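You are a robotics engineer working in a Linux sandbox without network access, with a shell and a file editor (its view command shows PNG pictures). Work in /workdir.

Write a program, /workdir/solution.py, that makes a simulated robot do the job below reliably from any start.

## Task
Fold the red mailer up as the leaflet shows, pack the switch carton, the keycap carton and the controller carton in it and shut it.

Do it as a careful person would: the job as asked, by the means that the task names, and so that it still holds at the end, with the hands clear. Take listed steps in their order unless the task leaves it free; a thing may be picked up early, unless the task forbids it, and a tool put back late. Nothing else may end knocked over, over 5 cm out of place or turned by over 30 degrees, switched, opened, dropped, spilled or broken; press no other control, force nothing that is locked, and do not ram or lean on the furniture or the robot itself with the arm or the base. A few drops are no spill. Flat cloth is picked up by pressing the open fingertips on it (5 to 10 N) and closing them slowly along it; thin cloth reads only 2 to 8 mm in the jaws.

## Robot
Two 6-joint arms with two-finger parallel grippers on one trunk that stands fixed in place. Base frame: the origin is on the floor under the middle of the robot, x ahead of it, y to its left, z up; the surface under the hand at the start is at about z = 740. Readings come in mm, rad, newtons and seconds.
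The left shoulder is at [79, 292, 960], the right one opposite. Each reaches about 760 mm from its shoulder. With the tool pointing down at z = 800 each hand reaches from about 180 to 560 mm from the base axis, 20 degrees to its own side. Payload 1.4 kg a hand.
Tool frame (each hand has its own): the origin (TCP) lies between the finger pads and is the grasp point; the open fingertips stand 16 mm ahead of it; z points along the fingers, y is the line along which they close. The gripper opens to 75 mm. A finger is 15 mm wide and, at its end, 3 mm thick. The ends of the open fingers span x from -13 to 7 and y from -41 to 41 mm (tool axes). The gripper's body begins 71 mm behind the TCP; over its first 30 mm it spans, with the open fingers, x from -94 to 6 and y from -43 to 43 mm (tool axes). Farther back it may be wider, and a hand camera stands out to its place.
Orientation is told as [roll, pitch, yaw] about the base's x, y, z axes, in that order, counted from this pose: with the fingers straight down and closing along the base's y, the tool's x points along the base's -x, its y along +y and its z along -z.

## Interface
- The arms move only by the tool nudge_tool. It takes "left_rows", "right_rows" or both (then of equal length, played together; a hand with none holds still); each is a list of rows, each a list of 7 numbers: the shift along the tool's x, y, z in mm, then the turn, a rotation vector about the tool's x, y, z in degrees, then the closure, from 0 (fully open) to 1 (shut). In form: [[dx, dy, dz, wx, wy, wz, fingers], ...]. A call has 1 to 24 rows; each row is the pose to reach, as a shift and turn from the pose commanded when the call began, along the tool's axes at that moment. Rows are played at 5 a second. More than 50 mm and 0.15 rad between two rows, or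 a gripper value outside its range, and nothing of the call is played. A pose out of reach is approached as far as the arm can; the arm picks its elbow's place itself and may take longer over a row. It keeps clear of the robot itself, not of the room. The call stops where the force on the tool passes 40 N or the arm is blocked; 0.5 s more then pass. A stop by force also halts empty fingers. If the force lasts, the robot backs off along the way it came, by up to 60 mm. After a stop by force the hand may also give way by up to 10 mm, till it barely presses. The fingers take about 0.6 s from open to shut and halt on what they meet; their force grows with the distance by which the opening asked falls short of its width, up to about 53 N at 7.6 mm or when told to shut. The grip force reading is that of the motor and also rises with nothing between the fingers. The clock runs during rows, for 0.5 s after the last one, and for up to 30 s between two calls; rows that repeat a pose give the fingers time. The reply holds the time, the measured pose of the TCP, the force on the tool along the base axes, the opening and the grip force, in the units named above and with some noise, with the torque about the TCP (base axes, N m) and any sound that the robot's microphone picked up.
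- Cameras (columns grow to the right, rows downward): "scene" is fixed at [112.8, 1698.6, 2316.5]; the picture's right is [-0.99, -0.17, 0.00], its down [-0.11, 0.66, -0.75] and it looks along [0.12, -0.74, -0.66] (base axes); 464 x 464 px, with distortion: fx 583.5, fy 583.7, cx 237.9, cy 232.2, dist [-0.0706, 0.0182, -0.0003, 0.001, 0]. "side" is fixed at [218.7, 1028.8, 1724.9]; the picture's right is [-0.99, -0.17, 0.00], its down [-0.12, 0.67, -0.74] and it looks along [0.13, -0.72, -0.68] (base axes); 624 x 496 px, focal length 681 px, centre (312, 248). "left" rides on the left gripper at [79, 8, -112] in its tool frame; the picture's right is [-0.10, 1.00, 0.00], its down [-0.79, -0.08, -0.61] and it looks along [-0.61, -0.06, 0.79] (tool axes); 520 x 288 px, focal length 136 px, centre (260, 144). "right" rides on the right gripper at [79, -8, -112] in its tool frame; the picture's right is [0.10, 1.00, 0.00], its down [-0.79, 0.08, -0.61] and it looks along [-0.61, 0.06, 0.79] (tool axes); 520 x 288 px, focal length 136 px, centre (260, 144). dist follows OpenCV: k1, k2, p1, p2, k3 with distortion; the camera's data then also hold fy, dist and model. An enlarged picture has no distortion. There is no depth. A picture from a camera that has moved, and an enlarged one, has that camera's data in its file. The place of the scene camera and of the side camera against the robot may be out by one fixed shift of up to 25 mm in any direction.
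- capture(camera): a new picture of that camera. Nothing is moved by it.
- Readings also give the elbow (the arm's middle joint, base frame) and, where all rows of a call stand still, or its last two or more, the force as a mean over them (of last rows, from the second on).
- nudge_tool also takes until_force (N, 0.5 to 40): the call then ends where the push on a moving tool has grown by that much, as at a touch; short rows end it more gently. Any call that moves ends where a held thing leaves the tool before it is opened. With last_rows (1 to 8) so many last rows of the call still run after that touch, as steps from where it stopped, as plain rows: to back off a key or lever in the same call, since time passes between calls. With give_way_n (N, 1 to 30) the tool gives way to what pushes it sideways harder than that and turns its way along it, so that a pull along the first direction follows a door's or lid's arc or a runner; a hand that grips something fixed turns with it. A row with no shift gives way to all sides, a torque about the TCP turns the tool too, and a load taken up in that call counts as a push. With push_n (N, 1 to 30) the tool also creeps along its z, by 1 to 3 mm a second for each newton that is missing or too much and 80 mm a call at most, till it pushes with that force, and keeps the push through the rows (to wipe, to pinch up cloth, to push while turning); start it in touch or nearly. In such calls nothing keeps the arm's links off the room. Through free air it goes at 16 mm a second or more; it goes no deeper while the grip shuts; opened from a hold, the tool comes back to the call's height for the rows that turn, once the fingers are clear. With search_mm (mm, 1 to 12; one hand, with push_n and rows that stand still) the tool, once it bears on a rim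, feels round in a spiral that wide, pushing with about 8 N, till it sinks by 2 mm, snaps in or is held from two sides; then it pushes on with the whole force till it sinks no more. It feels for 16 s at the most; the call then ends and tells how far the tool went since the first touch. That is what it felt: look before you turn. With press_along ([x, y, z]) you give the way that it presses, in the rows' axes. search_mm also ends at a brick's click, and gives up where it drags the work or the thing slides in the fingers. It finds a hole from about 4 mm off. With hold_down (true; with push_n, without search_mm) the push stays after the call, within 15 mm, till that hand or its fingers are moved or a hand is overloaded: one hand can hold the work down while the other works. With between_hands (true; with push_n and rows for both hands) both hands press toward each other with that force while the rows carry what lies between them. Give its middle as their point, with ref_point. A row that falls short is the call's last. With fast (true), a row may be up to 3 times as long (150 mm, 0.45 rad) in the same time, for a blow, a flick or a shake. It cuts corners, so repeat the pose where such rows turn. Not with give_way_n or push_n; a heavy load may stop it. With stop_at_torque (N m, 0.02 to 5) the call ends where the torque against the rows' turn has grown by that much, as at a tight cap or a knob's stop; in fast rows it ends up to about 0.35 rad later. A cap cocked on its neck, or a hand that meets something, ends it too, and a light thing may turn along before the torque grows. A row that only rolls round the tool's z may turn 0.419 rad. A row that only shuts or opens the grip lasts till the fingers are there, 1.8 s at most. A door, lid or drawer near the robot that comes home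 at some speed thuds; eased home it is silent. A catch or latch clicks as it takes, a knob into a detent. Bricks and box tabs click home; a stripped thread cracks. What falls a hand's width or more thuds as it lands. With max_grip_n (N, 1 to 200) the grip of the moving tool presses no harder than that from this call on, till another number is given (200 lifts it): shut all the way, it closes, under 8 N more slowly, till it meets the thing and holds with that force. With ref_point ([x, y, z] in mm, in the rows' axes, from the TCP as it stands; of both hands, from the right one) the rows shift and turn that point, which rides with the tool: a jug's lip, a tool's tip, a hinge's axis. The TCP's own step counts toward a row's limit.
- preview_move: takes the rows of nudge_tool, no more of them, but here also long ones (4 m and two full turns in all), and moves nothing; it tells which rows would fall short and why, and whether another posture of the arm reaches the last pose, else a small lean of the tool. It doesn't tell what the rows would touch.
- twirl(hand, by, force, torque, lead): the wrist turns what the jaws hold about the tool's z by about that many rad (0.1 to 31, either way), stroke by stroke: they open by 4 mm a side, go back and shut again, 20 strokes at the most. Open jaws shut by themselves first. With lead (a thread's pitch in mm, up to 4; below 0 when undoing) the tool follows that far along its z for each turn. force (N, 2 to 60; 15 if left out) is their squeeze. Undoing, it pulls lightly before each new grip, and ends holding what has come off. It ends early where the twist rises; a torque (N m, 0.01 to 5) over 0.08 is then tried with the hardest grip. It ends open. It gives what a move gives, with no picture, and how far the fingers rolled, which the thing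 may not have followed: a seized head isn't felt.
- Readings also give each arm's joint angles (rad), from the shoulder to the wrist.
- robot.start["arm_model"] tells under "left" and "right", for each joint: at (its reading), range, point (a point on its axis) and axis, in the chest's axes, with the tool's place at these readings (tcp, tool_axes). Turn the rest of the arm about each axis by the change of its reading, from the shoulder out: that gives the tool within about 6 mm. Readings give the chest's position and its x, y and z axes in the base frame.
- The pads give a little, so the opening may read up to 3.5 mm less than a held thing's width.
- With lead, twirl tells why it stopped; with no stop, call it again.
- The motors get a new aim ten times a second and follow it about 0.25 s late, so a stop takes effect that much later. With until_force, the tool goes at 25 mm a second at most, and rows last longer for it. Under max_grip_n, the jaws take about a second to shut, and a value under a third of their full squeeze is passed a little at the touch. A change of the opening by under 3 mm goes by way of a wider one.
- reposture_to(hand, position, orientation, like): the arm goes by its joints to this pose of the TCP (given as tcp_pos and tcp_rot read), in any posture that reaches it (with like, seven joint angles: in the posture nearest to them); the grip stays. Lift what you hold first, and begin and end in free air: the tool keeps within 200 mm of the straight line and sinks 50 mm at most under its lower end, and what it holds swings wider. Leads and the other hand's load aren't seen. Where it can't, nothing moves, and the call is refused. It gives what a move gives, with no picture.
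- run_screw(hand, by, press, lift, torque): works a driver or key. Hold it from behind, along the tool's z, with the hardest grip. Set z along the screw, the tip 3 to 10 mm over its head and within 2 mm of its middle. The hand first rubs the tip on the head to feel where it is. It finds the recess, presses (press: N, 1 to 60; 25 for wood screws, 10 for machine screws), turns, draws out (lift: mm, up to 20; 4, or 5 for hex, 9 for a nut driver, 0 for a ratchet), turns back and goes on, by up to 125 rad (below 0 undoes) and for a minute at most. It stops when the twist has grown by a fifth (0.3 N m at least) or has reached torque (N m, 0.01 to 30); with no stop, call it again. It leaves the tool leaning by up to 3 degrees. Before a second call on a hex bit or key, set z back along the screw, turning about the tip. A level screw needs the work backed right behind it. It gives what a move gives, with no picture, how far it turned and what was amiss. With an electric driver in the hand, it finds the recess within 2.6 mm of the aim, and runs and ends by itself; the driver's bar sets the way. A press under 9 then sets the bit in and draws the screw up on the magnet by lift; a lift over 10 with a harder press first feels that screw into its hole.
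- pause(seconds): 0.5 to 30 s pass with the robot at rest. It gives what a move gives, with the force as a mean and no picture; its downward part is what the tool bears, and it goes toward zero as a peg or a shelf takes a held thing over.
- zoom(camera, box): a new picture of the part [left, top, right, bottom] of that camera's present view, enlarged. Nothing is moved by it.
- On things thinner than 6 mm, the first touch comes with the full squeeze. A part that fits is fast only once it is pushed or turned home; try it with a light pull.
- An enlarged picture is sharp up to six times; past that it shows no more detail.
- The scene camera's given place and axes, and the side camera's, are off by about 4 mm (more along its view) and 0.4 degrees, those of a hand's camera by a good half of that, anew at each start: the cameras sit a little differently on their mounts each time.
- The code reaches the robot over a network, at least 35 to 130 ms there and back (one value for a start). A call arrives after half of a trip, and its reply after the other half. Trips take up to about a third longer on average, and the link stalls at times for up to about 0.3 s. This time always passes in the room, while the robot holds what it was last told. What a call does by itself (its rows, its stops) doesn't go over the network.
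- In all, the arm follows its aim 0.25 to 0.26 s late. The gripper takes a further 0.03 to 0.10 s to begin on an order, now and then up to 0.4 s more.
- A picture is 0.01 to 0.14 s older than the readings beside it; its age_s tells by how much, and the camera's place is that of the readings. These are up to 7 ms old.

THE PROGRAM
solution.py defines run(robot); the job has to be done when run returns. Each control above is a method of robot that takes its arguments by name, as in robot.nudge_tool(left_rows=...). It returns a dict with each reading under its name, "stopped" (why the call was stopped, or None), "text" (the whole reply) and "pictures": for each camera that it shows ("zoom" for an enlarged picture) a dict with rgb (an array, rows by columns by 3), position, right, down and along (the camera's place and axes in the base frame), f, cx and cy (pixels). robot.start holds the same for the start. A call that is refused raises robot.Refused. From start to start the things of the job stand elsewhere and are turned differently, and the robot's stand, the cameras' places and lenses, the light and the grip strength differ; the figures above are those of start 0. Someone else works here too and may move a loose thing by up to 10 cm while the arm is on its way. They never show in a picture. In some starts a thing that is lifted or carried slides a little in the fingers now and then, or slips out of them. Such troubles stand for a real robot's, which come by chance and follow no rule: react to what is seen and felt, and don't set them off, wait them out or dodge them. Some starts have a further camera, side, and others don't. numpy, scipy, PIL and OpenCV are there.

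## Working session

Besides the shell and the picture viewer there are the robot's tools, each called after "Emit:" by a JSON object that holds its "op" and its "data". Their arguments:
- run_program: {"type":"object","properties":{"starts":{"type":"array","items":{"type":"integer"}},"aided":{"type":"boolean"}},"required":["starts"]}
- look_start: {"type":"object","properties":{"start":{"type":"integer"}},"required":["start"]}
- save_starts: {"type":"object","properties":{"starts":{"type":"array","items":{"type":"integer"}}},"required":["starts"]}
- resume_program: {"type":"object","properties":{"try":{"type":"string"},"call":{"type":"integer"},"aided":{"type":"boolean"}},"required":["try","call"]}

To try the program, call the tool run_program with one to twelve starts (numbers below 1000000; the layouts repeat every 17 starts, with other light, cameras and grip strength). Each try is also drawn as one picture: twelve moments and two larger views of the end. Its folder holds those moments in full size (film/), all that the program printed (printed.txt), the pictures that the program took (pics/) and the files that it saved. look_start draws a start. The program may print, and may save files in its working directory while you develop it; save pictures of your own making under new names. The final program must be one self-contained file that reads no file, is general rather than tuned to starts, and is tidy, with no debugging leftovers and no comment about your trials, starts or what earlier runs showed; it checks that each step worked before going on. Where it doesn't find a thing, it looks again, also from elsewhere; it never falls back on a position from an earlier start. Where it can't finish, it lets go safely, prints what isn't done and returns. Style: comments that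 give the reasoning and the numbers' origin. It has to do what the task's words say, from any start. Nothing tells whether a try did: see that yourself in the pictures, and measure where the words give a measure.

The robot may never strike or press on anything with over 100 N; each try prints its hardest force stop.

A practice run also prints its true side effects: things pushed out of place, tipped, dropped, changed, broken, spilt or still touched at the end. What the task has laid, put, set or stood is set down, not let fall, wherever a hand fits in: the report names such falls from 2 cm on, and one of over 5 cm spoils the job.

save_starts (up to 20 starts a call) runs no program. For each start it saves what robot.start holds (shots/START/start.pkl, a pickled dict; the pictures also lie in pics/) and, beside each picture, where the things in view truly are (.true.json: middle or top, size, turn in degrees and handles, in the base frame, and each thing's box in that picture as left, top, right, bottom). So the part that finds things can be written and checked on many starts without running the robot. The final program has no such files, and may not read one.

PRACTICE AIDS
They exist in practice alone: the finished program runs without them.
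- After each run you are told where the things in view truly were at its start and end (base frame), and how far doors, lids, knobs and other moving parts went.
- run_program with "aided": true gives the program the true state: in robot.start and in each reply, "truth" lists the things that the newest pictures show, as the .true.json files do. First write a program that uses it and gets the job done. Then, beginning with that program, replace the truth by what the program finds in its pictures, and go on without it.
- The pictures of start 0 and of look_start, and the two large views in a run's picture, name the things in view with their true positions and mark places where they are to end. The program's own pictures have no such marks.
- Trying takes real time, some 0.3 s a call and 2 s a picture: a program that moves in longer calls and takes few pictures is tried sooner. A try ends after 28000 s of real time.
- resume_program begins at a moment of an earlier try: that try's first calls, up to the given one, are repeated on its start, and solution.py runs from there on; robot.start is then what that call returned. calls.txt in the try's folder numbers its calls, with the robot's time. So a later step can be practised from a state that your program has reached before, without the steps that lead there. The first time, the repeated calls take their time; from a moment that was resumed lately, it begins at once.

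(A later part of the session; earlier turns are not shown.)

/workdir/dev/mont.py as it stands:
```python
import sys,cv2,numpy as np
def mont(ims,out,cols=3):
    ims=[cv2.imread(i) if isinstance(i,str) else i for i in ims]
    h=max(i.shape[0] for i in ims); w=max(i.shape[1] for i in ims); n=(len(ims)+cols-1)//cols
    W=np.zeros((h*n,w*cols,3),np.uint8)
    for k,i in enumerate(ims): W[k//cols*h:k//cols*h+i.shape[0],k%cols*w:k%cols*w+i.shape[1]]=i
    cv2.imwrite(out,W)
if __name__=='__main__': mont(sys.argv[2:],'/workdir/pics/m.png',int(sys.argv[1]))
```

```bash
cd /workdir; cat src/g_cartons.py src/k_main.py
```

```text
# ------------------------------------------------------------------------------------- the cartons
# A carton's frame is laid like the mailer's: u across it, v along it.

SIZES = {'switch': (38, 80, 19), 'keycap': (40, 80, 16), 'controller': (32, 60, 16)}
# The hand's outermost points (camera, rails, motor) and the corner of the robot's own shelf, with room.
HAND_HULL = np.array([[107, 0, -122], [88, 0, -103], *product((-94, 6), (-43, 43), (-71, -94)), [-74, 0, -160]])
SHELF_X, SHELF_Z = 190, 862
SURVEY_VIEWS = (Way((380, 270, 170), held(), gap=0), Way((350, 480, 150), held(0, 15)),
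                Way((240, 400, 170), held(10, 15)))
# Beside the work and clear of the hands, in easy reach for packing: (x, distance from the middle).
PARKING = list(product((480, 370, 425), (375, 425)))
# How high a carton is carried over the other cartons, and over the 62 mm walls even if it sags in the fingers.
LOW, HIGH = 26, 96
# How a carton is taken: `gap` is the opening on the way down, or 0 for a fingertip on its top.
Grip = namedtuple('Grip', 'hand name frame pitch gap')


def carton_pixels(shot, name, table):
    """Which pixels have a carton's colour, and which tell anything at all (black ones don't).

    Blue against red, as a logarithm and counted from the table's own, is -1.3 for the yellow
    carton, 1.2 for the blue one and 0.2 for the white one."""
    R, G, B = (np.log(cv2.GaussianBlur(shot.rgb, (0, 0), 0.7) + 3) - table).transpose(2, 0, 1)
    own = {'switch': (B - R < -0.45) & (G - R > -0.4), 'keycap': B - R > 0.55,
           'controller': (B - R > 0.09) & (B - R < 0.5)}[name]
    known = np.maximum(R, B) > -0.85
    return own & known, known


def match_carton(shots, name, size, doubted, middle=(420, 0), reach=(300, 520), mm=2.5):
    """A carton's pose from its patch in a top view, or None; patches at `doubted` places come last.

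    The view is laid at half the carton's height: a slanted look then widens the patch alike to both
    sides, by up to that height."""
    width, length, height = size
    x, y = np.meshgrid(*[centre + np.arange(-half, half, mm) for centre, half in zip(middle, reach)])
    points, votes = np.dstack([x, y, np.full_like(x, TABLE + height / 2)]), 0
    for shot in shots:
        bare = (shot.at(shot.background, points) > 0.9) & (x > 280) & (x < max(560, middle[0] + 60))
        if bare.sum() > 100:
            table = np.log(np.median(shot.at(shot.rgb, points)[bare], 0) + 3)
            own, known = carton_pixels(shot, name, table)
            distance = np.linalg.norm(points - shot.camera[:3, 3], axis=2) / 300
            votes = votes + shot.at(2.0 * own - known, points) / distance ** 4
    patches = np.atleast_2d(votes > 0).astype('u1')
    for operation, span in ((cv2.MORPH_CLOSE, 8), (cv2.MORPH_OPEN, 5)):     # bridge the print, then drop specks
        patches = cv2.morphologyEx(patches, operation, np.ones((int(span / mm) | 1,) * 2, 'u1'))
    best, found = np.inf, None
    for outline in cv2.findContours(patches, cv2.RETR_EXTERNAL, cv2.CHAIN_APPROX_NONE)[0]:
        centre, sides, angle = cv2.minAreaRect(outline)
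        if min(sides) > 2:
            place, spans = np.array([x[0, 0], y[0, 0]]) + mm * np.array(centre), (np.sort(sides) + 1) * mm
            likely = np.clip(spans, (width + 3, length + 3), (width + height, length + height))
            unlike = 1.5 * np.abs(np.log(spans / likely)).sum() + 1 - cv2.contourArea(outline) / np.prod(sides)
            rank = unlike + sum(np.linalg.norm(place - other) < 30 for other in doubted)
            if unlike < 0.7 and rank < best:
                best, found = rank, on_table(*place, angle + 90 * (sides[0] > sides[1]))
    return found


def find_carton(rig, shots, name, **view):
    """A carton's pose, or None. One that has fallen may stand on its side."""
    carton = match_carton(shots, name, SIZES[name], rig.doubted, **view)
    if carton is None and name in rig.fallen:
        carton = match_carton(shots, name, SIZES[name][::-1], rig.doubted, **view)
    return carton


def survey(rig, names):
    """Look over the table from several places for these cartons. They are a little different each time."""
    aside = 20 * (len(rig.doubted) % 3 - 1)
    shots = [shot for way in SURVEY_VIEWS for shot in shots_from(rig, shifted(way, (aside, 0, aside)), AHEAD)]
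    for name in names:
        carton = find_carton(rig, shots, name)
        if carton is not None:
            rig.cartons[name] = carton


def usable(rig, hand, way, frame, bend=0.7):
    """Whether a waypoint keeps the hand off the shelf, the joints off their limits and the elbow bent.
    A bend of 0.7 rad leaves 30 mm of reach to spare: a carton seen from near may lie a little elsewhere."""
    arm, T = rig.arm[hand], rig.resolve(hand, way, frame).pose
    hull = apply(T, HAND_HULL)
    if ((hull[:, 0] < SHELF_X) & (hull[:, 2] < SHELF_Z)).any():
        return False
    q, miss = arm.readings_for(T, arm.chain.at)
    return miss < 1 and np.minimum(q - arm.chain.low, arm.chain.high - q).min() > 0.1 and q[2] > bend


def grip_on(pitch, lean=0, above=0, gap=None):
    """The fingers across a carton, their ends 4 mm over the table. Pitched fingers are set back so
    that they cross the middle of its sides; leaning ones are raised for the lower finger's sake."""
    return Way((0, -26 * sin(pitch), 4 + 22 * sin(abs(lean)) + above), held(lean, pitch), gap=gap)


def hand_for(carton):
    return 'left' if carton[1, 3] > 0 else 'right'


def choose_grip(rig, name, carton, pitches):
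    """The first way in which a hand can take a carton or else lay a fingertip on it, or None.

    Closing fingers turn a carton square to themselves, so they may come 20 degrees askew.
    A fingertip that is pitched by more than 37 degrees has too little hold on it.
    """
    hand = hand_for(carton)
    ends = sorted((carton, carton @ pose(R=rz(180))), key=lambda frame: -frame[0, 1])
    grips = [Grip(hand, name, end @ pose(R=rz(skew)), pitch, min(SIZES[name][0] + 24 + 0.6 * abs(skew), FULL_GAP))
             for skew, pitch, end in product((0, -20, 20), pitches, ends)]
    touches = [Grip(hand, name, on_table(*carton[:2, 3], -90), pitch, 0) for pitch in (-16, 0, 25, 37)]
    for bend, grip in product((0.7, 0.35), grips + touches):
        ways = [grip_on(grip.pitch, 0, z) if grip.gap else Way((0, 0, 10 + z), held(0, grip.pitch)) for z in (60, 0)]
        if all(usable(rig, hand, way, grip.frame, bend) for way in ways):
            return grip
    return None


def slide_nearer(rig, name, turn):
    """Slide a carton under a fingertip, by up to 10 cm, toward where it can be taken whichever way it lies."""
    carton = rig.cartons[name]
    hand, frame, top = hand_for(carton), on_table(*carton[:2, 3], -90), np.array([0, 0, SIZES[name][2]])
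    way = np.array([375 - abs(carton[1, 3]), 440 - carton[0, 3], 0])
    way *= min(1, 100 / np.linalg.norm(way))
    stroke = [sliding(top + share * way, turn, way, 5) for share in np.linspace(0.2, 1, 5)]
    rig.move(hand, Way(top + [20, -10, 60], turn, gap=0), *land(top, turn, 5), *stroke,
             Way(top + way, turn), Way(top + way + [0, 0, 45], turn), frame=frame)
    rig.cartons[name] = pose(frame[:3, :3] @ (way * [SIDE[hand], 1, 1])) @ carton


def by_the_wall(rig, name):
    """Whether a carton lies so near the finished tray that an open finger, 35 mm thick there, would meet it."""
    corners = apply(inv(rig.box), footprint(name, rig.cartons[name]))[:, :2]
    return bool(rig.pressed) and (np.abs(corners) < np.add((96, 55), 35)).all(1).any()


def look_closely(rig, name, pitches):
    """Hover over a carton and see it from near. Tell the grip, or None if it does not lie as expected."""
    carton = rig.cartons.pop(name)
    grip = choose_grip(rig, name, carton, pitches)
    if grip:
        rig.swing(grip.hand, grip_on(grip.pitch, 0, 60, FULL_GAP), grip.frame)
        shot = rig.shot(grip.hand, [160, 10, 360, 170])
        seen = find_carton(rig, [shot], name, middle=carton[:2, 3], reach=(90, 90), mm=1)
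        if seen is not None:
            rig.cartons[name] = seen = seen @ pose(R=rz(180 * (seen[:3, 0] @ carton[:3, 0] < 0)))
            return grip._replace(frame=seen @ inv(carton) @ grip.frame) if near(seen, carton, 25, 15) else None
    rig.doubted.append(carton[:2, 3])
    return None


def pick(rig, name, pitches):
    """Take a carton up, with a close look just before."""
    for _ in range(8):
        if name not in rig.cartons:
            survey(rig, [name])
        if name in rig.cartons and by_the_wall(rig, name):
            slide_nearer(rig, name, held(20, 25))
        grip = name in rig.cartons and look_closely(rig, name, pitches)
        if grip and not grip.gap:
            slide_nearer(rig, name, held(0, grip.pitch))
        elif grip:
            hand, _, frame, pitch, gap = grip
            rig.move(hand, *[grip_on(pitch, 0, above, gap) for above in (28, 12, 0, 0)], frame=frame)
            rig.grip([hand], 0, 20)
            if 12 < rig.width(hand) < SIZES[name][0] + 6:
                rig.carrying = grip
                rig.move(hand, grip_on(pitch, 0, LOW), frame=frame)
                return grip
            rig.grip([hand], FULL_GAP)
            rig.move(hand, grip_on(pitch, 0, 60), frame=frame)
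    raise Trouble(f'the {name} carton could not be found and picked up')


def check_held(rig):
    if rig.width(rig.carrying.hand) < 12:
        raise Trouble(f'the {rig.carrying.name} carton slipped out')


def set_down(rig, spot):
    hand, name, _, pitch, _ = rig.carrying
    rig.move(hand, *[grip_on(pitch, 0, above) for above in (LOW, 8, 1, 0)], frame=spot)
    check_held(rig)
    rig.grip([hand], rig.width(hand) + 16)
    rig.cartons[name], rig.carrying = spot, None
    rig.move(hand, grip_on(pitch, 0, 30), grip_on(pitch, 0, 60), frame=spot)


def put_back(rig):
    """After a mishap with a carton: set it down where it was taken or, if it is lost, forget where that was."""
    hand, name, frame, pitch, _ = rig.carrying
    try:
        rig.grip([hand], 0, 20)     # a stop halts the fingers, so they may stand open round nothing
        check_held(rig)
        rise = pose([0, 0, max(0, TABLE + HIGH + 4 - rig.arm[hand].tip()[2])])
        rig.move(hand, Row(rise @ rig.arm[hand].true_pose(), np.zeros(6), None), grip_on(pitch, 0, HIGH), frame=frame)
        rig.resync(hand)
        set_down(rig, frame)
    except Trouble as trouble:
        print(f'While putting the {name} carton back: {trouble}')
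        rig.cartons.pop(name, None)
        rig.fallen.add(name)
        rig.carrying = None


def footprint(name, carton):
    width, length, _ = SIZES[name]
    return apply(carton, [(u * width, v * length, 0) for u, v in product((-0.5, 0, 0.5), np.linspace(-0.5, 0.5, 5))])


def parked(rig, name):
    carton = rig.cartons.get(name, AHEAD)
    return 355 < carton[0, 3] < 500 and 360 < abs(carton[1, 3]) < 440 and abs(carton[0, 1]) > cos(20)


def park(rig, name):
    """Move a carton out of the way of the folding, to the first place that leaves room for the fingers."""
    hand, _, _, pitch, _ = pick(rig, name, (0, 12, 25, 37, 46))     # any flatter, the camera would meet the table
    others = np.vstack([apply(rig.box, place_rim(panel_poses(rig.fold).values(), RIM))]
                       + [footprint(other, carton) for other, carton in rig.cartons.items() if other != name])

    def room(spot):
        gaps = np.linalg.norm(footprint(name, spot)[:, None, :2] - others[:, :2], axis=2)
        return min(gaps.min(), 25) if usable(rig, hand, grip_on(pitch, 0, 60), spot) else -1

    set_down(rig, max((on_table(x, -SIDE[hand] * y, -90) for x, y in PARKING), key=room))


# ---------------------------------------------------------------------------------------- the job

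# `done` tells from the last look whether the step is needed; `ranges` bounds the creases that it moves;
# `place` is where the mailer has to lie for it.
Step = namedtuple('Step', 'title done act ranges place', defaults=(None,))
TRIES = 4
WORKPLACE = on_table(425, 0, -90)       # both hands reach all round the tray here


def recover(rig):
    if rig.carrying:
        put_back(rig)
    withdraw(rig)


def take_stock(rig, ranges):
    """See what a step has done. With its lid up, the empty tray is so light that a jolt may tip it over."""
    for _ in range(TRIES):
        tipped = look(rig, ranges)
        if tipped < 25:
            return
        set_upright(rig, tipped)
    raise Trouble('the mailer could not be set on its base')


def carry_out(rig, step, tries=TRIES):
    """Repeat a step till its result is seen."""
    for _ in range(tries):
        if step.done():
            return
        if step.place is not None and not near(rig.box, step.place, 16, 6):
            carry_out(rig, Step('bring the mailer to its place', lambda: near(rig.box, step.place, 10, 4),
                                partial(shift_mailer, rig, step.place), {}), 14)
        try:
            step.act()
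        except Trouble as trouble:
            print(f'While trying to {step.title}: {trouble}')
            recover(rig)
        take_stock(rig, step.ranges)
    if not step.done():
        raise Trouble(f'could not {step.title}')


def plan(rig):
    """The steps in the leaflet's order, each with its test."""
    def past(least, *names):
        return lambda: all(rig.fold.get(name, 0) >= least for name in names)

    lid = {'back': (0, 96), 'lid': (-8, 16), 'right wing': (0, 24)}
    walls = {'front': (48, 96), 'back': (48, 96), 'lid': (-8, 8)}
    flaps = {'tuck': (0, 96), 'left wing': (0, 96), 'right wing': (0, 96)}
    for name in SIZES:
        yield Step(f'put the {name} carton aside', partial(parked, rig, name), partial(park, rig, name), {})
    # The flat lid reaches far, so the blank lies as near as the table's edge allows: it has lain that near before.
    nearest = apply(rig.box, RIM)[:, 0].min()
    yield Step('lift the back wall', past(55, 'back'), partial(lift_back, rig), lid,
               on_table(np.clip(nearest + 55, 290, 370), -20, -90))
    yield Step('lift the front wall', past(14, 'front'), partial(start_front, rig),
               {**lid, 'front': (0, 40)}, WORKPLACE)
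    yield Step('raise the front wall', past(77, 'front'), partial(raise_front, rig),
               {**walls, 'front': (0, 96)}, WORKPLACE)
    yield Step('raise the back wall', past(76, 'back'), partial(raise_back, rig), walls, WORKPLACE)
    for hand in ('right', 'left'):
        ears = f'{hand} front ear', f'{hand} back ear'
        yield Step(f'fold the {hand} ears in', past(74, *ears), partial(fold_ears, rig, hand),
                   {**walls, **dict.fromkeys(ears, (0, 96))}, WORKPLACE)
    for hand in ('right', 'left'):
        yield Step(f'roll the {hand} side wall', partial(side_done, rig, hand), partial(roll_side, rig, hand),
                   {**walls, **{f'{hand} {name}': (0, 104) for name in ('outer', 'top', 'inner')}}, WORKPLACE)
    for verb, name in product(('pack', 'make sure of'), BERTHS):    # all three are seen once more before the lid
        yield Step(f'{verb} the {name} carton', partial(packed, rig, name), partial(pack, rig, name), {}, WORKPLACE)
    yield Step('fold the tuck', past(40, 'tuck'), partial(fold_tuck, rig), {**flaps, 'lid': (-8, 16)}, WORKPLACE)
    wings = 'left wing', 'right wing'
    yield Step('lead the wings in', lambda: past(78, *wings)() and ajar_of(rig) < 58, partial(lead_wings_in, rig),
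               {'lid': (0, 96), **flaps})
    # Outside the walls, tuck and wings would spring back to 60 degrees. A flush lid reads -1.
    inside, closing = past(78, 'tuck', *wings), {'front': (80, 88), 'lid': (0, 96), **flaps}
    yield Step('lead the tuck in', lambda: inside() and ajar_of(rig) < 20, partial(lead_tuck_in, rig), closing)
    yield Step('press the lid home', lambda: inside() and ajar_of(rig) < 2, partial(press_lid, rig), closing)


def get_bearings(rig):
    for _ in range(TRIES):
        try:
            calibrate(rig)
            survey(rig, SIZES)
            return
        except Trouble as trouble:
            print(f'While looking round: {trouble}')
    raise Trouble('the mailer was not found')


def run(robot):
    rig, steps = Rig(robot), None
    try:
        get_bearings(rig)
        steps = list(plan(rig))
        while steps:
            carry_out(rig, steps[0])
            steps.pop(0)
        print('The mailer is folded, packed and shut.')
    except Trouble as trouble:
        print(f'Stopped: {trouble}. Not done:', '; '.join(step.title for step in steps) if steps else 'the whole job')
        with suppress(Trouble):
            recover(rig)
```

```bash
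cd /workdir; grep -n -i -B14 -A12 "limit" runs/122_start357/calls.txt | cut -c1-260 | head -70; head -3 runs/122_start357/calls.txt | cut -c1-300; python3 dev/mont.py 2 runs/122_start357/pics/284_left.png runs/122_start357/pics/285_right.png runs/122_start357/pics/300_left.png runs/122_start357/pics/301_right.png runs/122_start357/pics/287_zoom.png runs/122_start357/pics/303_zoom.png
```

```text
1 0.1 s capture
2 0.1 s capture
3 2.2 s nudge_tool
```

View /workdir/pics/m.png

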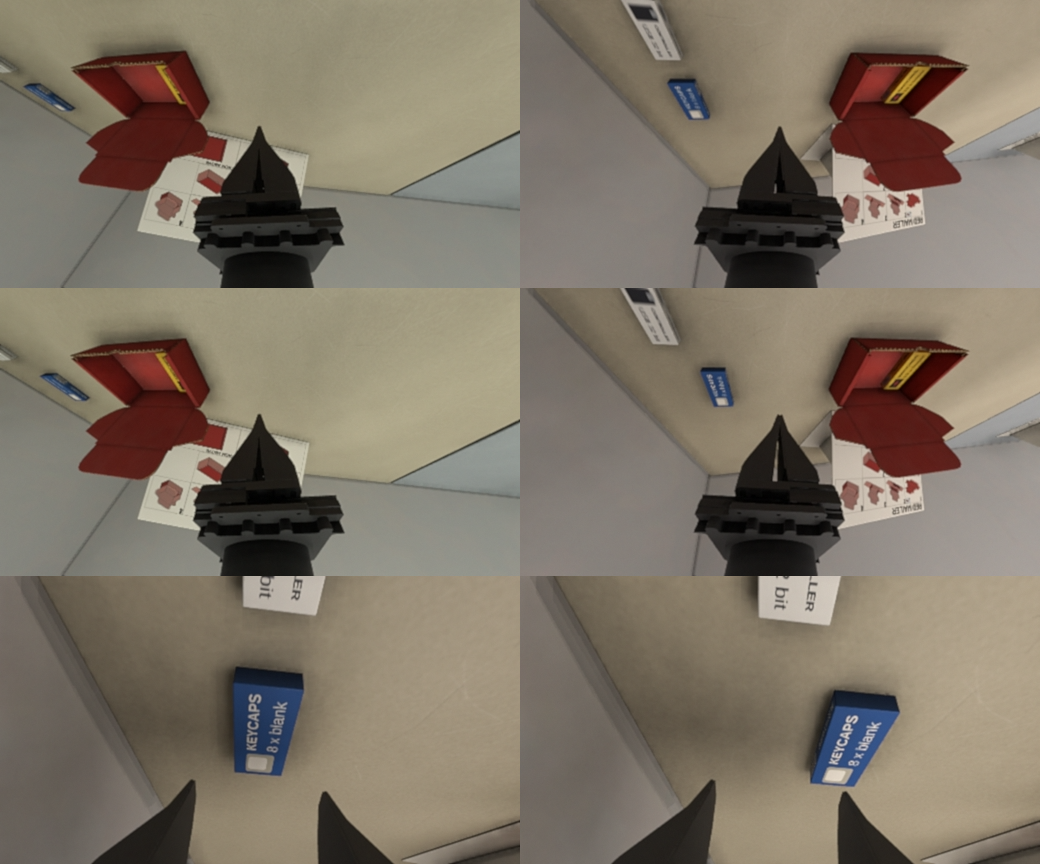

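Emit:
{"op": "run_program", "data": {"starts": [364,365,366,367,368,369,370,371,372,373,374,375]}}

```text
start 364: the program ran to its end; ended at 659 s after 335 calls; force stops 0; side effects: none; picture: runs/123_start364/film.png
truly, at the start (base frame, mm): red mailer middle [390.0, -100.0, 741.0], turned 30.0 degrees; switch carton middle [564.0, 121.0, 749.0], turned -76.0 degrees; red mailer inside top [388.0, -97.0, 743.0], turned 30.0 degrees; keycap carton middle [475.0, -419.0, 748.0], turned -166.0 degrees; controller carton middle [343.0, -302.0, 748.0], turned -64.0 degrees; red mailer lid middle [311.0, 39.0, 741.0], turned to -0.0 degrees (shut 90.0, open 0.0); red mailer left lid wing middle [221.0, -12.0, 741.0], turned to 0.0 degrees (shut 90.0, open 0.0); red mailer back wall middle [350.0, -30.0, 741.0], turned to -0.0 degrees (shut 90.0, open 0.0); red mailer tuck flap middle [274.0, 104.0, 741.0], turned to -0.0 degrees (shut 90.0, open 0.0); red mailer left back ear middle [253.0, -87.0, 741.0], turned to 0.0 degrees (shut 90.0, open 0.0); red mailer left front ear middle [331.0, -224.0, 741.0], turned to -0.0 degrees (shut 90.0, open 0.0); red mailer left wall top middle [255.0, -176.0, 741.0], turned to -0.0 degrees (shut 90.0, open 0.0); red mailer left outer wall middle [283.0, -161.0, 741.0], turned to -0.0 degrees (shut 90.0, open 0.0); red mailer left inner wall middle [228.0, -192.0, 741.0], turned to -0.0 degrees (shut 90.0, open 0.0); red mailer right lid wing middle [401.0, 90.0, 741.0], turned to 0.0 degrees (shut 90.0, open 0.0); red mailer right back ear middle [449.0, 24.0, 741.0], turned to 0.0 degrees (shut 90.0, open 0.0)
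truly, at the end (base frame, mm): red mailer middle [431.0, 4.0, 741.0], turned -89.0 degrees; switch carton middle [430.0, 59.0, 752.0], turned 0.0 degrees; red mailer inside top [435.0, 4.0, 743.0], turned -89.0 degrees; keycap carton middle [433.0, -47.0, 751.0], turned -177.0 degrees; controller carton middle [432.0, 5.0, 751.0], turned 1.0 degrees; red mailer left wall top middle [429.0, 94.0, 800.0], turned to 88.3 degrees (shut 90.0, open 0.0); red mailer right wall top middle [433.0, -87.0, 799.0], turned to 94.3 degrees (shut 90.0, open 0.0); red mailer right front ear middle [401.0, -87.0, 771.0], turned to 89.6 degrees (shut 90.0, open 0.0); red mailer left outer wall middle [429.0, 97.0, 771.0], turned to 89.5 degrees (shut 90.0, open 0.0); red mailer right outer wall middle [433.0, -90.0, 771.0], turned to 89.5 degrees (shut 90.0, open 0.0); red mailer left front ear middle [398.0, 93.0, 771.0], turned to 89.4 degrees (shut 90.0, open 0.0); red mailer left inner wall middle [429.0, 90.0, 772.0], turned to 91.0 degrees (shut 90.0, open 0.0); red mailer left lid wing middle [430.0, 86.0, 776.0], turned to 88.9 degrees (shut 90.0, open 0.0); red mailer right lid wing middle [434.0, -79.0, 776.0], turned to 88.8 degrees (shut 90.0, open 0.0); red mailer right inner wall middle [433.0, -83.0, 771.0], turned to 85.0 degrees (shut 90.0, open 0.0); red mailer left back ear middle [458.0, 94.0, 769.0], turned to 89.4 degrees (shut 90.0, open 0.0)
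truly, parts that move: red mailer lid turns from 90 (shut) to 0 (open) degrees: -0 at the start, -2.2 to 91.4 on the way, 91.3 at the end; red mailer left lid wing turns from 90 (shut) to 0 (open) degrees: 0 at the start, -0.2 to 91.4 on the way, 88.9 at the end; red mailer back wall turns from 90 (shut) to 0 (open) degrees: -0 at the start, -0 to 91.3 on the way, 91.3 at the end; red mailer tuck flap turns from 90 (shut) to 0 (open) degrees: -0 at the start, -1.2 to 116.9 on the way, 88.1 at the end; red mailer left back ear turns from 90 (shut) to 0 (open) degrees: 0 at the start, -6.7 to 139.9 on the way, 89.4 at the end; red mailer left front ear turns from 90 (shut) to 0 (open) degrees: -0 at the start, -11.3 to 148.1 on the way, 89.4 at the end; red mailer left wall top turns from 90 (shut) to 0 (open) degrees: -0 at the start, -0.2 to 96.4 on the way, 88.3 at the end; red mailer left outer wall turns from 90 (shut) to 0 (open) degrees: -0 at the start, -0.1 to 90.4 on the way, 89.5 at the end
The mailer is folded, packed and shut.

start 365: the program ran to its end; ended at 653 s after 335 calls; force stops 0; side effects: none; picture: runs/123_start365/film.png
truly, at the start (base frame, mm): red mailer middle [336.0, 47.0, 741.0], turned -117.0 degrees; switch carton middle [546.0, 211.0, 749.0], turned -101.0 degrees; red mailer inside top [340.0, 45.0, 743.0], turned -117.0 degrees; keycap carton middle [482.0, -353.0, 748.0], turned -162.0 degrees; controller carton middle [521.0, -196.0, 748.0], turned 172.0 degrees; red mailer front wall middle [265.0, 83.0, 741.0], turned to 0.0 degrees (shut 90.0, open 0.0); red mailer right front ear middle [215.0, -18.0, 741.0], turned to -0.0 degrees (shut 90.0, open 0.0); red mailer left front ear middle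 [316.0, 183.0, 741.0], turned to -0.0 degrees (shut 90.0, open 0.0); red mailer right outer wall middle [281.0, -63.0, 741.0], turned to -0.0 degrees (shut 90.0, open 0.0); red mailer left outer wall middle [392.0, 156.0, 741.0], turned to -0.0 degrees (shut 90.0, open 0.0); red mailer back wall middle [408.0, 10.0, 741.0], turned to -0.0 degrees (shut 90.0, open 0.0); red mailer right wall top middle [267.0, -92.0, 741.0], turned to -0.0 degrees (shut 90.0, open 0.0); red mailer left wall top middle [406.0, 185.0, 741.0], turned to -0.0 degrees (shut 90.0, open 0.0); red mailer right back ear middle [356.0, -89.0, 741.0], turned to 0.0 degrees (shut 90.0, open 0.0); red mailer left back ear middle [458.0, 111.0, 741.0], turned to 0.0 degrees (shut 90.0, open 0.0); red mailer right inner wall middle [253.0, -120.0, 741.0], turned to -0.0 degrees (shut 90.0, open 0.0)
truly, at the end (base frame, mm): red mailer middle [449.0, -5.0, 741.0], turned -86.0 degrees; switch carton middle [452.0, 49.0, 752.0], turned -178.0 degrees; red mailer inside top [453.0, -5.0, 743.0], turned -86.0 degrees; keycap carton middle [449.0, -59.0, 751.0], turned -174.0 degrees; controller carton middle [445.0, -5.0, 751.0], turned -176.0 degrees; red mailer right wall top middle [454.0, -95.0, 799.0], turned to 91.8 degrees (shut 90.0, open 0.0); red mailer left wall top middle [443.0, 85.0, 800.0], turned to 86.8 degrees (shut 90.0, open 0.0); red mailer right front ear middle [423.0, -97.0, 771.0], turned to 89.4 degrees (shut 90.0, open 0.0); red mailer right outer wall middle [455.0, -99.0, 771.0], turned to 89.6 degrees (shut 90.0, open 0.0); red mailer left outer wall middle [443.0, 88.0, 771.0], turned to 89.5 degrees (shut 90.0, open 0.0); red mailer left front ear middle [411.0, 83.0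, 771.0], turned to 89.4 degrees (shut 90.0, open 0.0); red mailer right inner wall middle [454.0, -92.0, 771.0], turned to 88.7 degrees (shut 90.0, open 0.0); red mailer right lid wing middle [455.0, -88.0, 776.0], turned to 87.7 degrees (shut 90.0, open 0.0); red mailer left inner wall middle [443.0, 81.0, 772.0], turned to 92.5 degrees (shut 90.0, open 0.0); red mailer left lid wing middle [444.0, 77.0, 776.0], turned to 88.9 degrees (shut 90.0, open 0.0); red mailer left back ear middle [471.0, 87.0, 769.0], turned to 89.4 degrees (shut 90.0, open 0.0)
truly, parts that move: red mailer front wall turns from 90 (shut) to 0 (open) degrees: 0 at the start, 0 to 140.2 on the way, 84.3 at the end; red mailer right front ear turns from 90 (shut) to 0 (open) degrees: -0 at the start, -11.2 to 148.7 on the way, 89.4 at the end; red mailer left front ear turns from 90 (shut) to 0 (open) degrees: -0 at the start, -11.2 to 150.9 on the way, 89.4 at the end; red mailer right outer wall turns from 90 (shut) to 0 (open) degrees: -0 at the start, -0.1 to 90.4 on the way, 89.6 at the end; red mailer left outer wall turns from 90 (shut) to 0 (open) degrees: -0 at the start, -0.1 to 90.4 on the way, 89.5 at the end; red mailer back wall turns from 90 (shut) to 0 (open) degrees: -0 at the start, -0 to 91.3 on the way, 91.3 at the end; red mailer right wall top turns from 90 (shut) to 0 (open) degrees: -0 at the start, -0.2 to 93.4 on the way, 91.8 at the end; red mailer left wall top turns from 90 (shut) to 0 (open) degrees: -0 at the start, -0.1 to 95.2 on the way, 86.8 at the end
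While trying to fold the left ears in: stopped in row 1 (right hand): the arm was blocked (hand on something outside); the commanded pose is now the measured one
The mailer is folded, packed and shut.

start 366: the program ran to its end; ended at 599 s after 316 calls; force stops 0; side effects: none; picture: runs/123_start366/film.png
truly, at the start (base frame, mm): red mailer middle [262.0, 40.0, 741.0], turned -91.0 degrees; switch carton middle [326.0, 309.0, 749.0], turned -44.0 degrees; red mailer inside top [266.0, 40.0, 743.0], turned -91.0 degrees; keycap carton middle [530.0, -195.0, 748.0], turned -87.0 degrees; controller carton middle [358.0, -159.0, 748.0], turned 40.0 degrees; red mailer right wall top middle [259.0, -115.0, 741.0], turned to -0.0 degrees (shut 90.0, open 0.0); red mailer right inner wall middle [258.0, -146.0, 741.0], turned to -0.0 degrees (shut 90.0, open 0.0); red mailer right back ear middle [339.0, -74.0, 741.0], turned to 0.0 degrees (shut 90.0, open 0.0); red mailer right outer wall middle [260.0, -82.0, 741.0], turned to -0.0 degrees (shut 90.0, open 0.0); red mailer left back ear middle [343.0, 151.0, 741.0], turned to 0.0 degrees (shut 90.0, open 0.0); red mailer right lid wing middle [420.0, -66.0, 741.0], turned to 0.0 degrees (shut 90.0, open 0.0); red mailer left wall top middle [265.0, 195.0, 741.0], turned to -0.0 degrees (shut 90.0, open 0.0); red mailer left inner wall middle [266.0, 226.0, 741.0], turned to -0.0 degrees (shut 90.0, open 0.0); red mailer right front ear middle [181.0, -71.0, 741.0], turned to -0.0 degrees (shut 90.0, open 0.0); red mailer left outer wall middle [264.0, 162.0, 741.0], turned to -0.0 degrees (shut 90.0, open 0.0); red mailer left lid wing middle [424.0, 140.0, 741.0], turned to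 0.0 degrees (shut 90.0, open 0.0)
truly, at the end (base frame, mm): red mailer middle [439.0, 0.0, 741.0], turned -88.0 degrees; switch carton middle [434.0, 51.0, 752.0], turned 1.0 degrees; red mailer inside top [443.0, 1.0, 743.0], turned -88.0 degrees; keycap carton middle [441.0, -53.0, 751.0], turned -175.0 degrees; controller carton middle [435.0, 2.0, 751.0], turned 2.0 degrees; red mailer right wall top middle [441.0, -90.0, 799.0], turned to 94.8 degrees (shut 90.0, open 0.0); red mailer left wall top middle [437.0, 91.0, 800.0], turned to 86.9 degrees (shut 90.0, open 0.0); red mailer right outer wall middle [441.0, -93.0, 771.0], turned to 89.5 degrees (shut 90.0, open 0.0); red mailer right front ear middle [410.0, -90.0, 771.0], turned to 89.4 degrees (shut 90.0, open 0.0); red mailer left outer wall middle [436.0, 94.0, 771.0], turned to 89.5 degrees (shut 90.0, open 0.0); red mailer left front ear middle [405.0, 90.0, 771.0], turned to 89.4 degrees (shut 90.0, open 0.0); red mailer right lid wing middle [442.0, -82.0, 776.0], turned to 88.9 degrees (shut 90.0, open 0.0); red mailer left inner wall middle [437.0, 87.0, 772.0], turned to 92.4 degrees (shut 90.0, open 0.0); red mailer right inner wall middle [441.0, -86.0, 771.0], turned to 84.5 degrees (shut 90.0, open 0.0); red mailer left lid wing middle [438.0, 83.0, 776.0], turned to 88.9 degrees (shut 90.0, open 0.0); red mailer left back ear middle [465.0, 91.0, 769.0], turned to 89.4 degrees (shut 90.0, open 0.0)
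truly, parts that move: red mailer right wall top turns from 90 (shut) to 0 (open) degrees: -0 at the start, -0.2 to 96 on the way, 94.8 at the end; red mailer right inner wall turns from 90 (shut) to 0 (open) degrees: -0 at the start, -0 to 110.6 on the way, 84.5 at the end; red mailer right back ear turns from 90 (shut) to 0 (open) degrees: 0 at the start, -7.3 to 142.3 on the way, 89.5 at the end; red mailer right outer wall turns from 90 (shut) to 0 (open) degrees: -0 at the start, -0 to 90.4 on the way, 89.5 at the end; red mailer left back ear turns from 90 (shut) to 0 (open) degrees: 0 at the start, -7.3 to 145.1 on the way, 89.4 at the end; red mailer right lid wing turns from 90 (shut) to 0 (open) degrees: 0 at the start, 0 to 90.7 on the way, 88.9 at the end; red mailer left wall top turns from 90 (shut) to 0 (open) degrees: -0 at the start, -0.2 to 97.3 on the way, 86.9 at the end; red mailer left inner wall turns from 90 (shut) to 0 (open) degrees: -0 at the start, -0 to 110.5 on the way, 92.4 at the end
The mailer is folded, packed and shut.

start 367: the program ran to its end; ended at 675 s after 338 calls; force stops 0; side effects: none; picture: runs/123_start367/film.png
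truly, at the start (base frame, mm): red mailer middle [297.0, -37.0, 741.0], turned -95.0 degrees; switch carton middle [447.0, 299.0, 749.0], turned 53.0 degrees; red mailer inside top [301.0, -38.0, 743.0], turned -95.0 degrees; keycap carton middle [494.0, -269.0, 748.0], turned 56.0 degrees; controller carton middle [220.0, -316.0, 748.0], turned 38.0 degrees; red mailer left front ear middle [229.0, 82.0, 741.0], turned to -0.0 degrees (shut 90.0, open 0.0); red mailer left outer wall middle [308.0, 85.0, 741.0], turned to -0.0 degrees (shut 90.0, open 0.0); red mailer left wall top middle [311.0, 117.0, 741.0], turned to -0.0 degrees (shut 90.0, open 0.0); red mailer left inner wall middle [314.0, 148.0, 741.0], turned to -0.0 degrees (shut 90.0, open 0.0); red mailer front wall middle [217.0, -30.0, 741.0], turned to 0.0 degrees (shut 90.0, open 0.0); red mailer left back ear middle [386.0, 67.0, 741.0], turned to 0.0 degrees (shut 90.0, open 0.0); red mailer right inner wall middle [279.0, -223.0, 741.0], turned to -0.0 degrees (shut 90.0, open 0.0); red mailer right wall top middle [282.0, -192.0, 741.0], turned to -0.0 degrees (shut 90.0, open 0.0); red mailer right outer wall middle [285.0, -159.0, 741.0], turned to -0.0 degrees (shut 90.0, open 0.0); red mailer right back ear middle [365.0, -157.0, 741.0], turned to 0.0 degrees (shut 90.0, open 0.0); red mailer back wall middle [377.0, -45.0, 741.0], turned to -0.0 degrees (shut 90.0, open 0.0)
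truly, at the end (base frame, mm): red mailer middle [432.0, -9.0, 741.0], turned -87.0 degrees; switch carton middle [431.0, 46.0, 752.0], turned 2.0 degrees; red mailer inside top [436.0, -8.0, 743.0], turned -87.0 degrees; keycap carton middle [437.0, -60.0, 751.0], turned 5.0 degrees; controller carton middle [429.0, -8.0, 751.0], turned 3.0 degrees; red mailer left wall top middle [427.0, 82.0, 800.0], turned to 89.4 degrees (shut 90.0, open 0.0); red mailer right wall top middle [437.0, -99.0, 799.0], turned to 94.1 degrees (shut 90.0, open 0.0); red mailer left outer wall middle [427.0, 85.0, 771.0], turned to 89.5 degrees (shut 90.0, open 0.0); red mailer right front ear middle [406.0, -100.0, 771.0], turned to 89.4 degrees (shut 90.0, open 0.0); red mailer right outer wall middle [437.0, -102.0, 771.0], turned to 89.6 degrees (shut 90.0, open 0.0); red mailer left front ear middle [396.0, 80.0, 771.0], turned to 89.4 degrees (shut 90.0, open 0.0); red mailer left inner wall middle [428.0, 78.0, 771.0], turned to 89.9 degrees (shut 90.0, open 0.0); red mailer left lid wing middle [429.0, 74.0, 776.0], turned to 88.9 degrees (shut 90.0, open 0.0); red mailer left back ear middle [456.0, 83.0, 769.0], turned to 89.4 degrees (shut 90.0, open 0.0); red mailer right lid wing middle [438.0, -91.0, 776.0], turned to 88.3 degrees (shut 90.0, open 0.0); red mailer right inner wall middle [437.0, -95.0, 771.0], turned to 85.8 degrees (shut 90.0, open 0.0)
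truly, parts that move: red mailer left front ear turns from 90 (shut) to 0 (open) degrees: -0 at the start, -9.6 to 148.9 on the way, 89.4 at the end; red mailer left outer wall turns from 90 (shut) to 0 (open) degrees: -0 at the start, -0.1 to 90.4 on the way, 89.5 at the end; red mailer left wall top turns from 90 (shut) to 0 (open) degrees: -0 at the start, -0.2 to 93.1 on the way, 89.4 at the end; red mailer left inner wall turns from 90 (shut) to 0 (open) degrees: -0 at the start, -0 to 109.4 on the way, 89.9 at the end; red mailer front wall turns from 90 (shut) to 0 (open) degrees: 0 at the start, 0 to 139.4 on the way, 84.9 at the end; red mailer left back ear turns from 90 (shut) to 0 (open) degrees: 0 at the start, -6.4 to 142.8 on the way, 89.4 at the end; red mailer right inner wall turns from 90 (shut) to 0 (open) degrees: -0 at the start, -0 to 106.7 on the way, 85.8 at the end; red mailer right wall top turns from 90 (shut) to 0 (open) degrees: -0 at the start, -0.2 to 94.1 on the way, 94.1 at the end
The mailer is folded, packed and shut.

start 368: the program ran to its end; ended at 596 s after 319 calls; force stops 0; side effects: none; picture: runs/123_start368/film.png
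truly, at the start (base frame, mm): red mailer middle [285.0, 44.0, 741.0], turned -85.0 degrees; switch carton middle [415.0, 351.0, 749.0], turned -142.0 degrees; red mailer inside top [289.0, 45.0, 743.0], turned -85.0 degrees; keycap carton middle [401.0, -231.0, 748.0], turned -123.0 degrees; controller carton middle [402.0, -333.0, 748.0], turned -132.0 degrees; red mailer left outer wall middle [275.0, 167.0, 741.0], turned to -0.0 degrees (shut 90.0, open 0.0); red mailer left back ear middle [355.0, 163.0, 741.0], turned to 0.0 degrees (shut 90.0, open 0.0); red mailer back wall middle [366.0, 51.0, 741.0], turned to -0.0 degrees (shut 90.0, open 0.0); red mailer left wall top middle [272.0, 199.0, 741.0], turned to -0.0 degrees (shut 90.0, open 0.0); red mailer left inner wall middle [270.0, 230.0, 741.0], turned to -0.0 degrees (shut 90.0, open 0.0); red mailer left front ear middle [197.0, 150.0, 741.0], turned to -0.0 degrees (shut 90.0, open 0.0); red mailer left lid wing middle [436.0, 160.0, 741.0], turned to 0.0 degrees (shut 90.0, open 0.0); red mailer front wall middle [205.0, 38.0, 741.0], turned to 0.0 degrees (shut 90.0, open 0.0); red mailer right inner wall middle [301.0, -141.0, 741.0], turned to -0.0 degrees (shut 90.0, open 0.0); red mailer right wall top middle [298.0, -110.0, 741.0], turned to -0.0 degrees (shut 90.0, open 0.0); red mailer lid middle [444.0, 58.0, 741.0], turned to -0.0 degrees (shut 90.0, open 0.0)
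truly, at the end (base frame, mm): red mailer middle [443.0, 1.0, 741.0], turned -90.0 degrees; switch carton middle [442.0, 53.0, 752.0], turned 178.0 degrees; red mailer inside top [447.0, 1.0, 743.0], turned -90.0 degrees; keycap carton middle [442.0, -52.0, 751.0], turned -179.0 degrees; controller carton middle [445.0, 0.0, 751.0], turned 180.0 degrees; red mailer right wall top middle [443.0, -90.0, 800.0], turned to 88.4 degrees (shut 90.0, open 0.0); red mailer left wall top middle [444.0, 91.0, 800.0], turned to 87.4 degrees (shut 90.0, open 0.0); red mailer right outer wall middle [443.0, -93.0, 771.0], turned to 89.6 degrees (shut 90.0, open 0.0); red mailer right front ear middle [410.0, -89.0, 771.0], turned to 89.4 degrees (shut 90.0, open 0.0); red mailer left front ear middle [412.0, 91.0, 771.0], turned to 89.4 degrees (shut 90.0, open 0.0); red mailer left outer wall middle [444.0, 94.0, 771.0], turned to 89.5 degrees (shut 90.0, open 0.0); red mailer right inner wall middle [443.0, -86.0, 772.0], turned to 91.8 degrees (shut 90.0, open 0.0); red mailer right lid wing middle [444.0, -82.0, 776.0], turned to 87.9 degrees (shut 90.0, open 0.0); red mailer left inner wall middle [444.0, 87.0, 772.0], turned to 91.9 degrees (shut 90.0, open 0.0); red mailer left lid wing middle [445.0, 83.0, 776.0], turned to 88.9 degrees (shut 90.0, open 0.0); red mailer right back ear middle [471.0, -90.0, 769.0], turned to 89.5 degrees (shut 90.0, open 0.0)
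truly, parts that move: red mailer left outer wall turns from 90 (shut) to 0 (open) degrees: -0 at the start, -0.1 to 90.4 on the way, 89.5 at the end; red mailer left back ear turns from 90 (shut) to 0 (open) degrees: 0 at the start, -6.9 to 142.2 on the way, 89.4 at the end; red mailer back wall turns from 90 (shut) to 0 (open) degrees: -0 at the start, -0 to 91.3 on the way, 91.3 at the end; red mailer left wall top turns from 90 (shut) to 0 (open) degrees: -0 at the start, -0.2 to 94.6 on the way, 87.4 at the end; red mailer left inner wall turns from 90 (shut) to 0 (open) degrees: -0 at the start, -0 to 108.4 on the way, 91.9 at the end; red mailer left front ear turns from 90 (shut) to 0 (open) degrees: -0 at the start, -12 to 143.3 on the way, 89.4 at the end; red mailer left lid wing turns from 90 (shut) to 0 (open) degrees: 0 at the start, -0.2 to 91.7 on the way, 88.9 at the end; red mailer front wall turns from 90 (shut) to 0 (open) degrees: 0 at the start, 0 to 140.6 on the way, 83.5 at the end
The mailer is folded, packed and shut.

start 369: the program ran to its end; ended at 614 s after 326 calls; force stops 0; side effects: none; picture: runs/123_start369/film.png
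truly, at the start (base frame, mm): red mailer middle [363.0, 6.0, 741.0], turned -132.0 degrees; switch carton middle [469.0, 347.0, 749.0], turned -4.0 degrees; red mailer inside top [366.0, 3.0, 743.0], turned -132.0 degrees; keycap carton middle [483.0, -300.0, 748.0], turned -73.0 degrees; controller carton middle [387.0, -328.0, 748.0], turned -169.0 degrees; red mailer front wall middle [304.0, 60.0, 741.0], turned to 0.0 degrees (shut 90.0, open 0.0); red mailer right back ear middle [346.0, -131.0, 741.0], turned to 0.0 degrees (shut 90.0, open 0.0); red mailer right lid wing middle [412.0, -178.0, 741.0], turned to 0.0 degrees (shut 90.0, open 0.0); red mailer left front ear middle [381.0, 142.0, 741.0], turned to -0.0 degrees (shut 90.0, open 0.0); red mailer right wall top middle [259.0, -109.0, 741.0], turned to -0.0 degrees (shut 90.0, open 0.0); red mailer right inner wall middle [238.0, -132.0, 741.0], turned to -0.0 degrees (shut 90.0, open 0.0); red mailer right outer wall middle [281.0, -85.0, 741.0], turned to -0.0 degrees (shut 90.0, open 0.0); red mailer left outer wall middle [446.0, 96.0, 741.0], turned to -0.0 degrees (shut 90.0, open 0.0); red mailer left wall top middle [468.0, 120.0, 741.0], turned to -0.0 degrees (shut 90.0, open 0.0); red mailer right front ear middle [229.0, -24.0, 741.0], turned to -0.0 degrees (shut 90.0, open 0.0); red mailer lid middle [481.0, -102.0, 741.0], turned to -0.0 degrees (shut 90.0, open 0.0)
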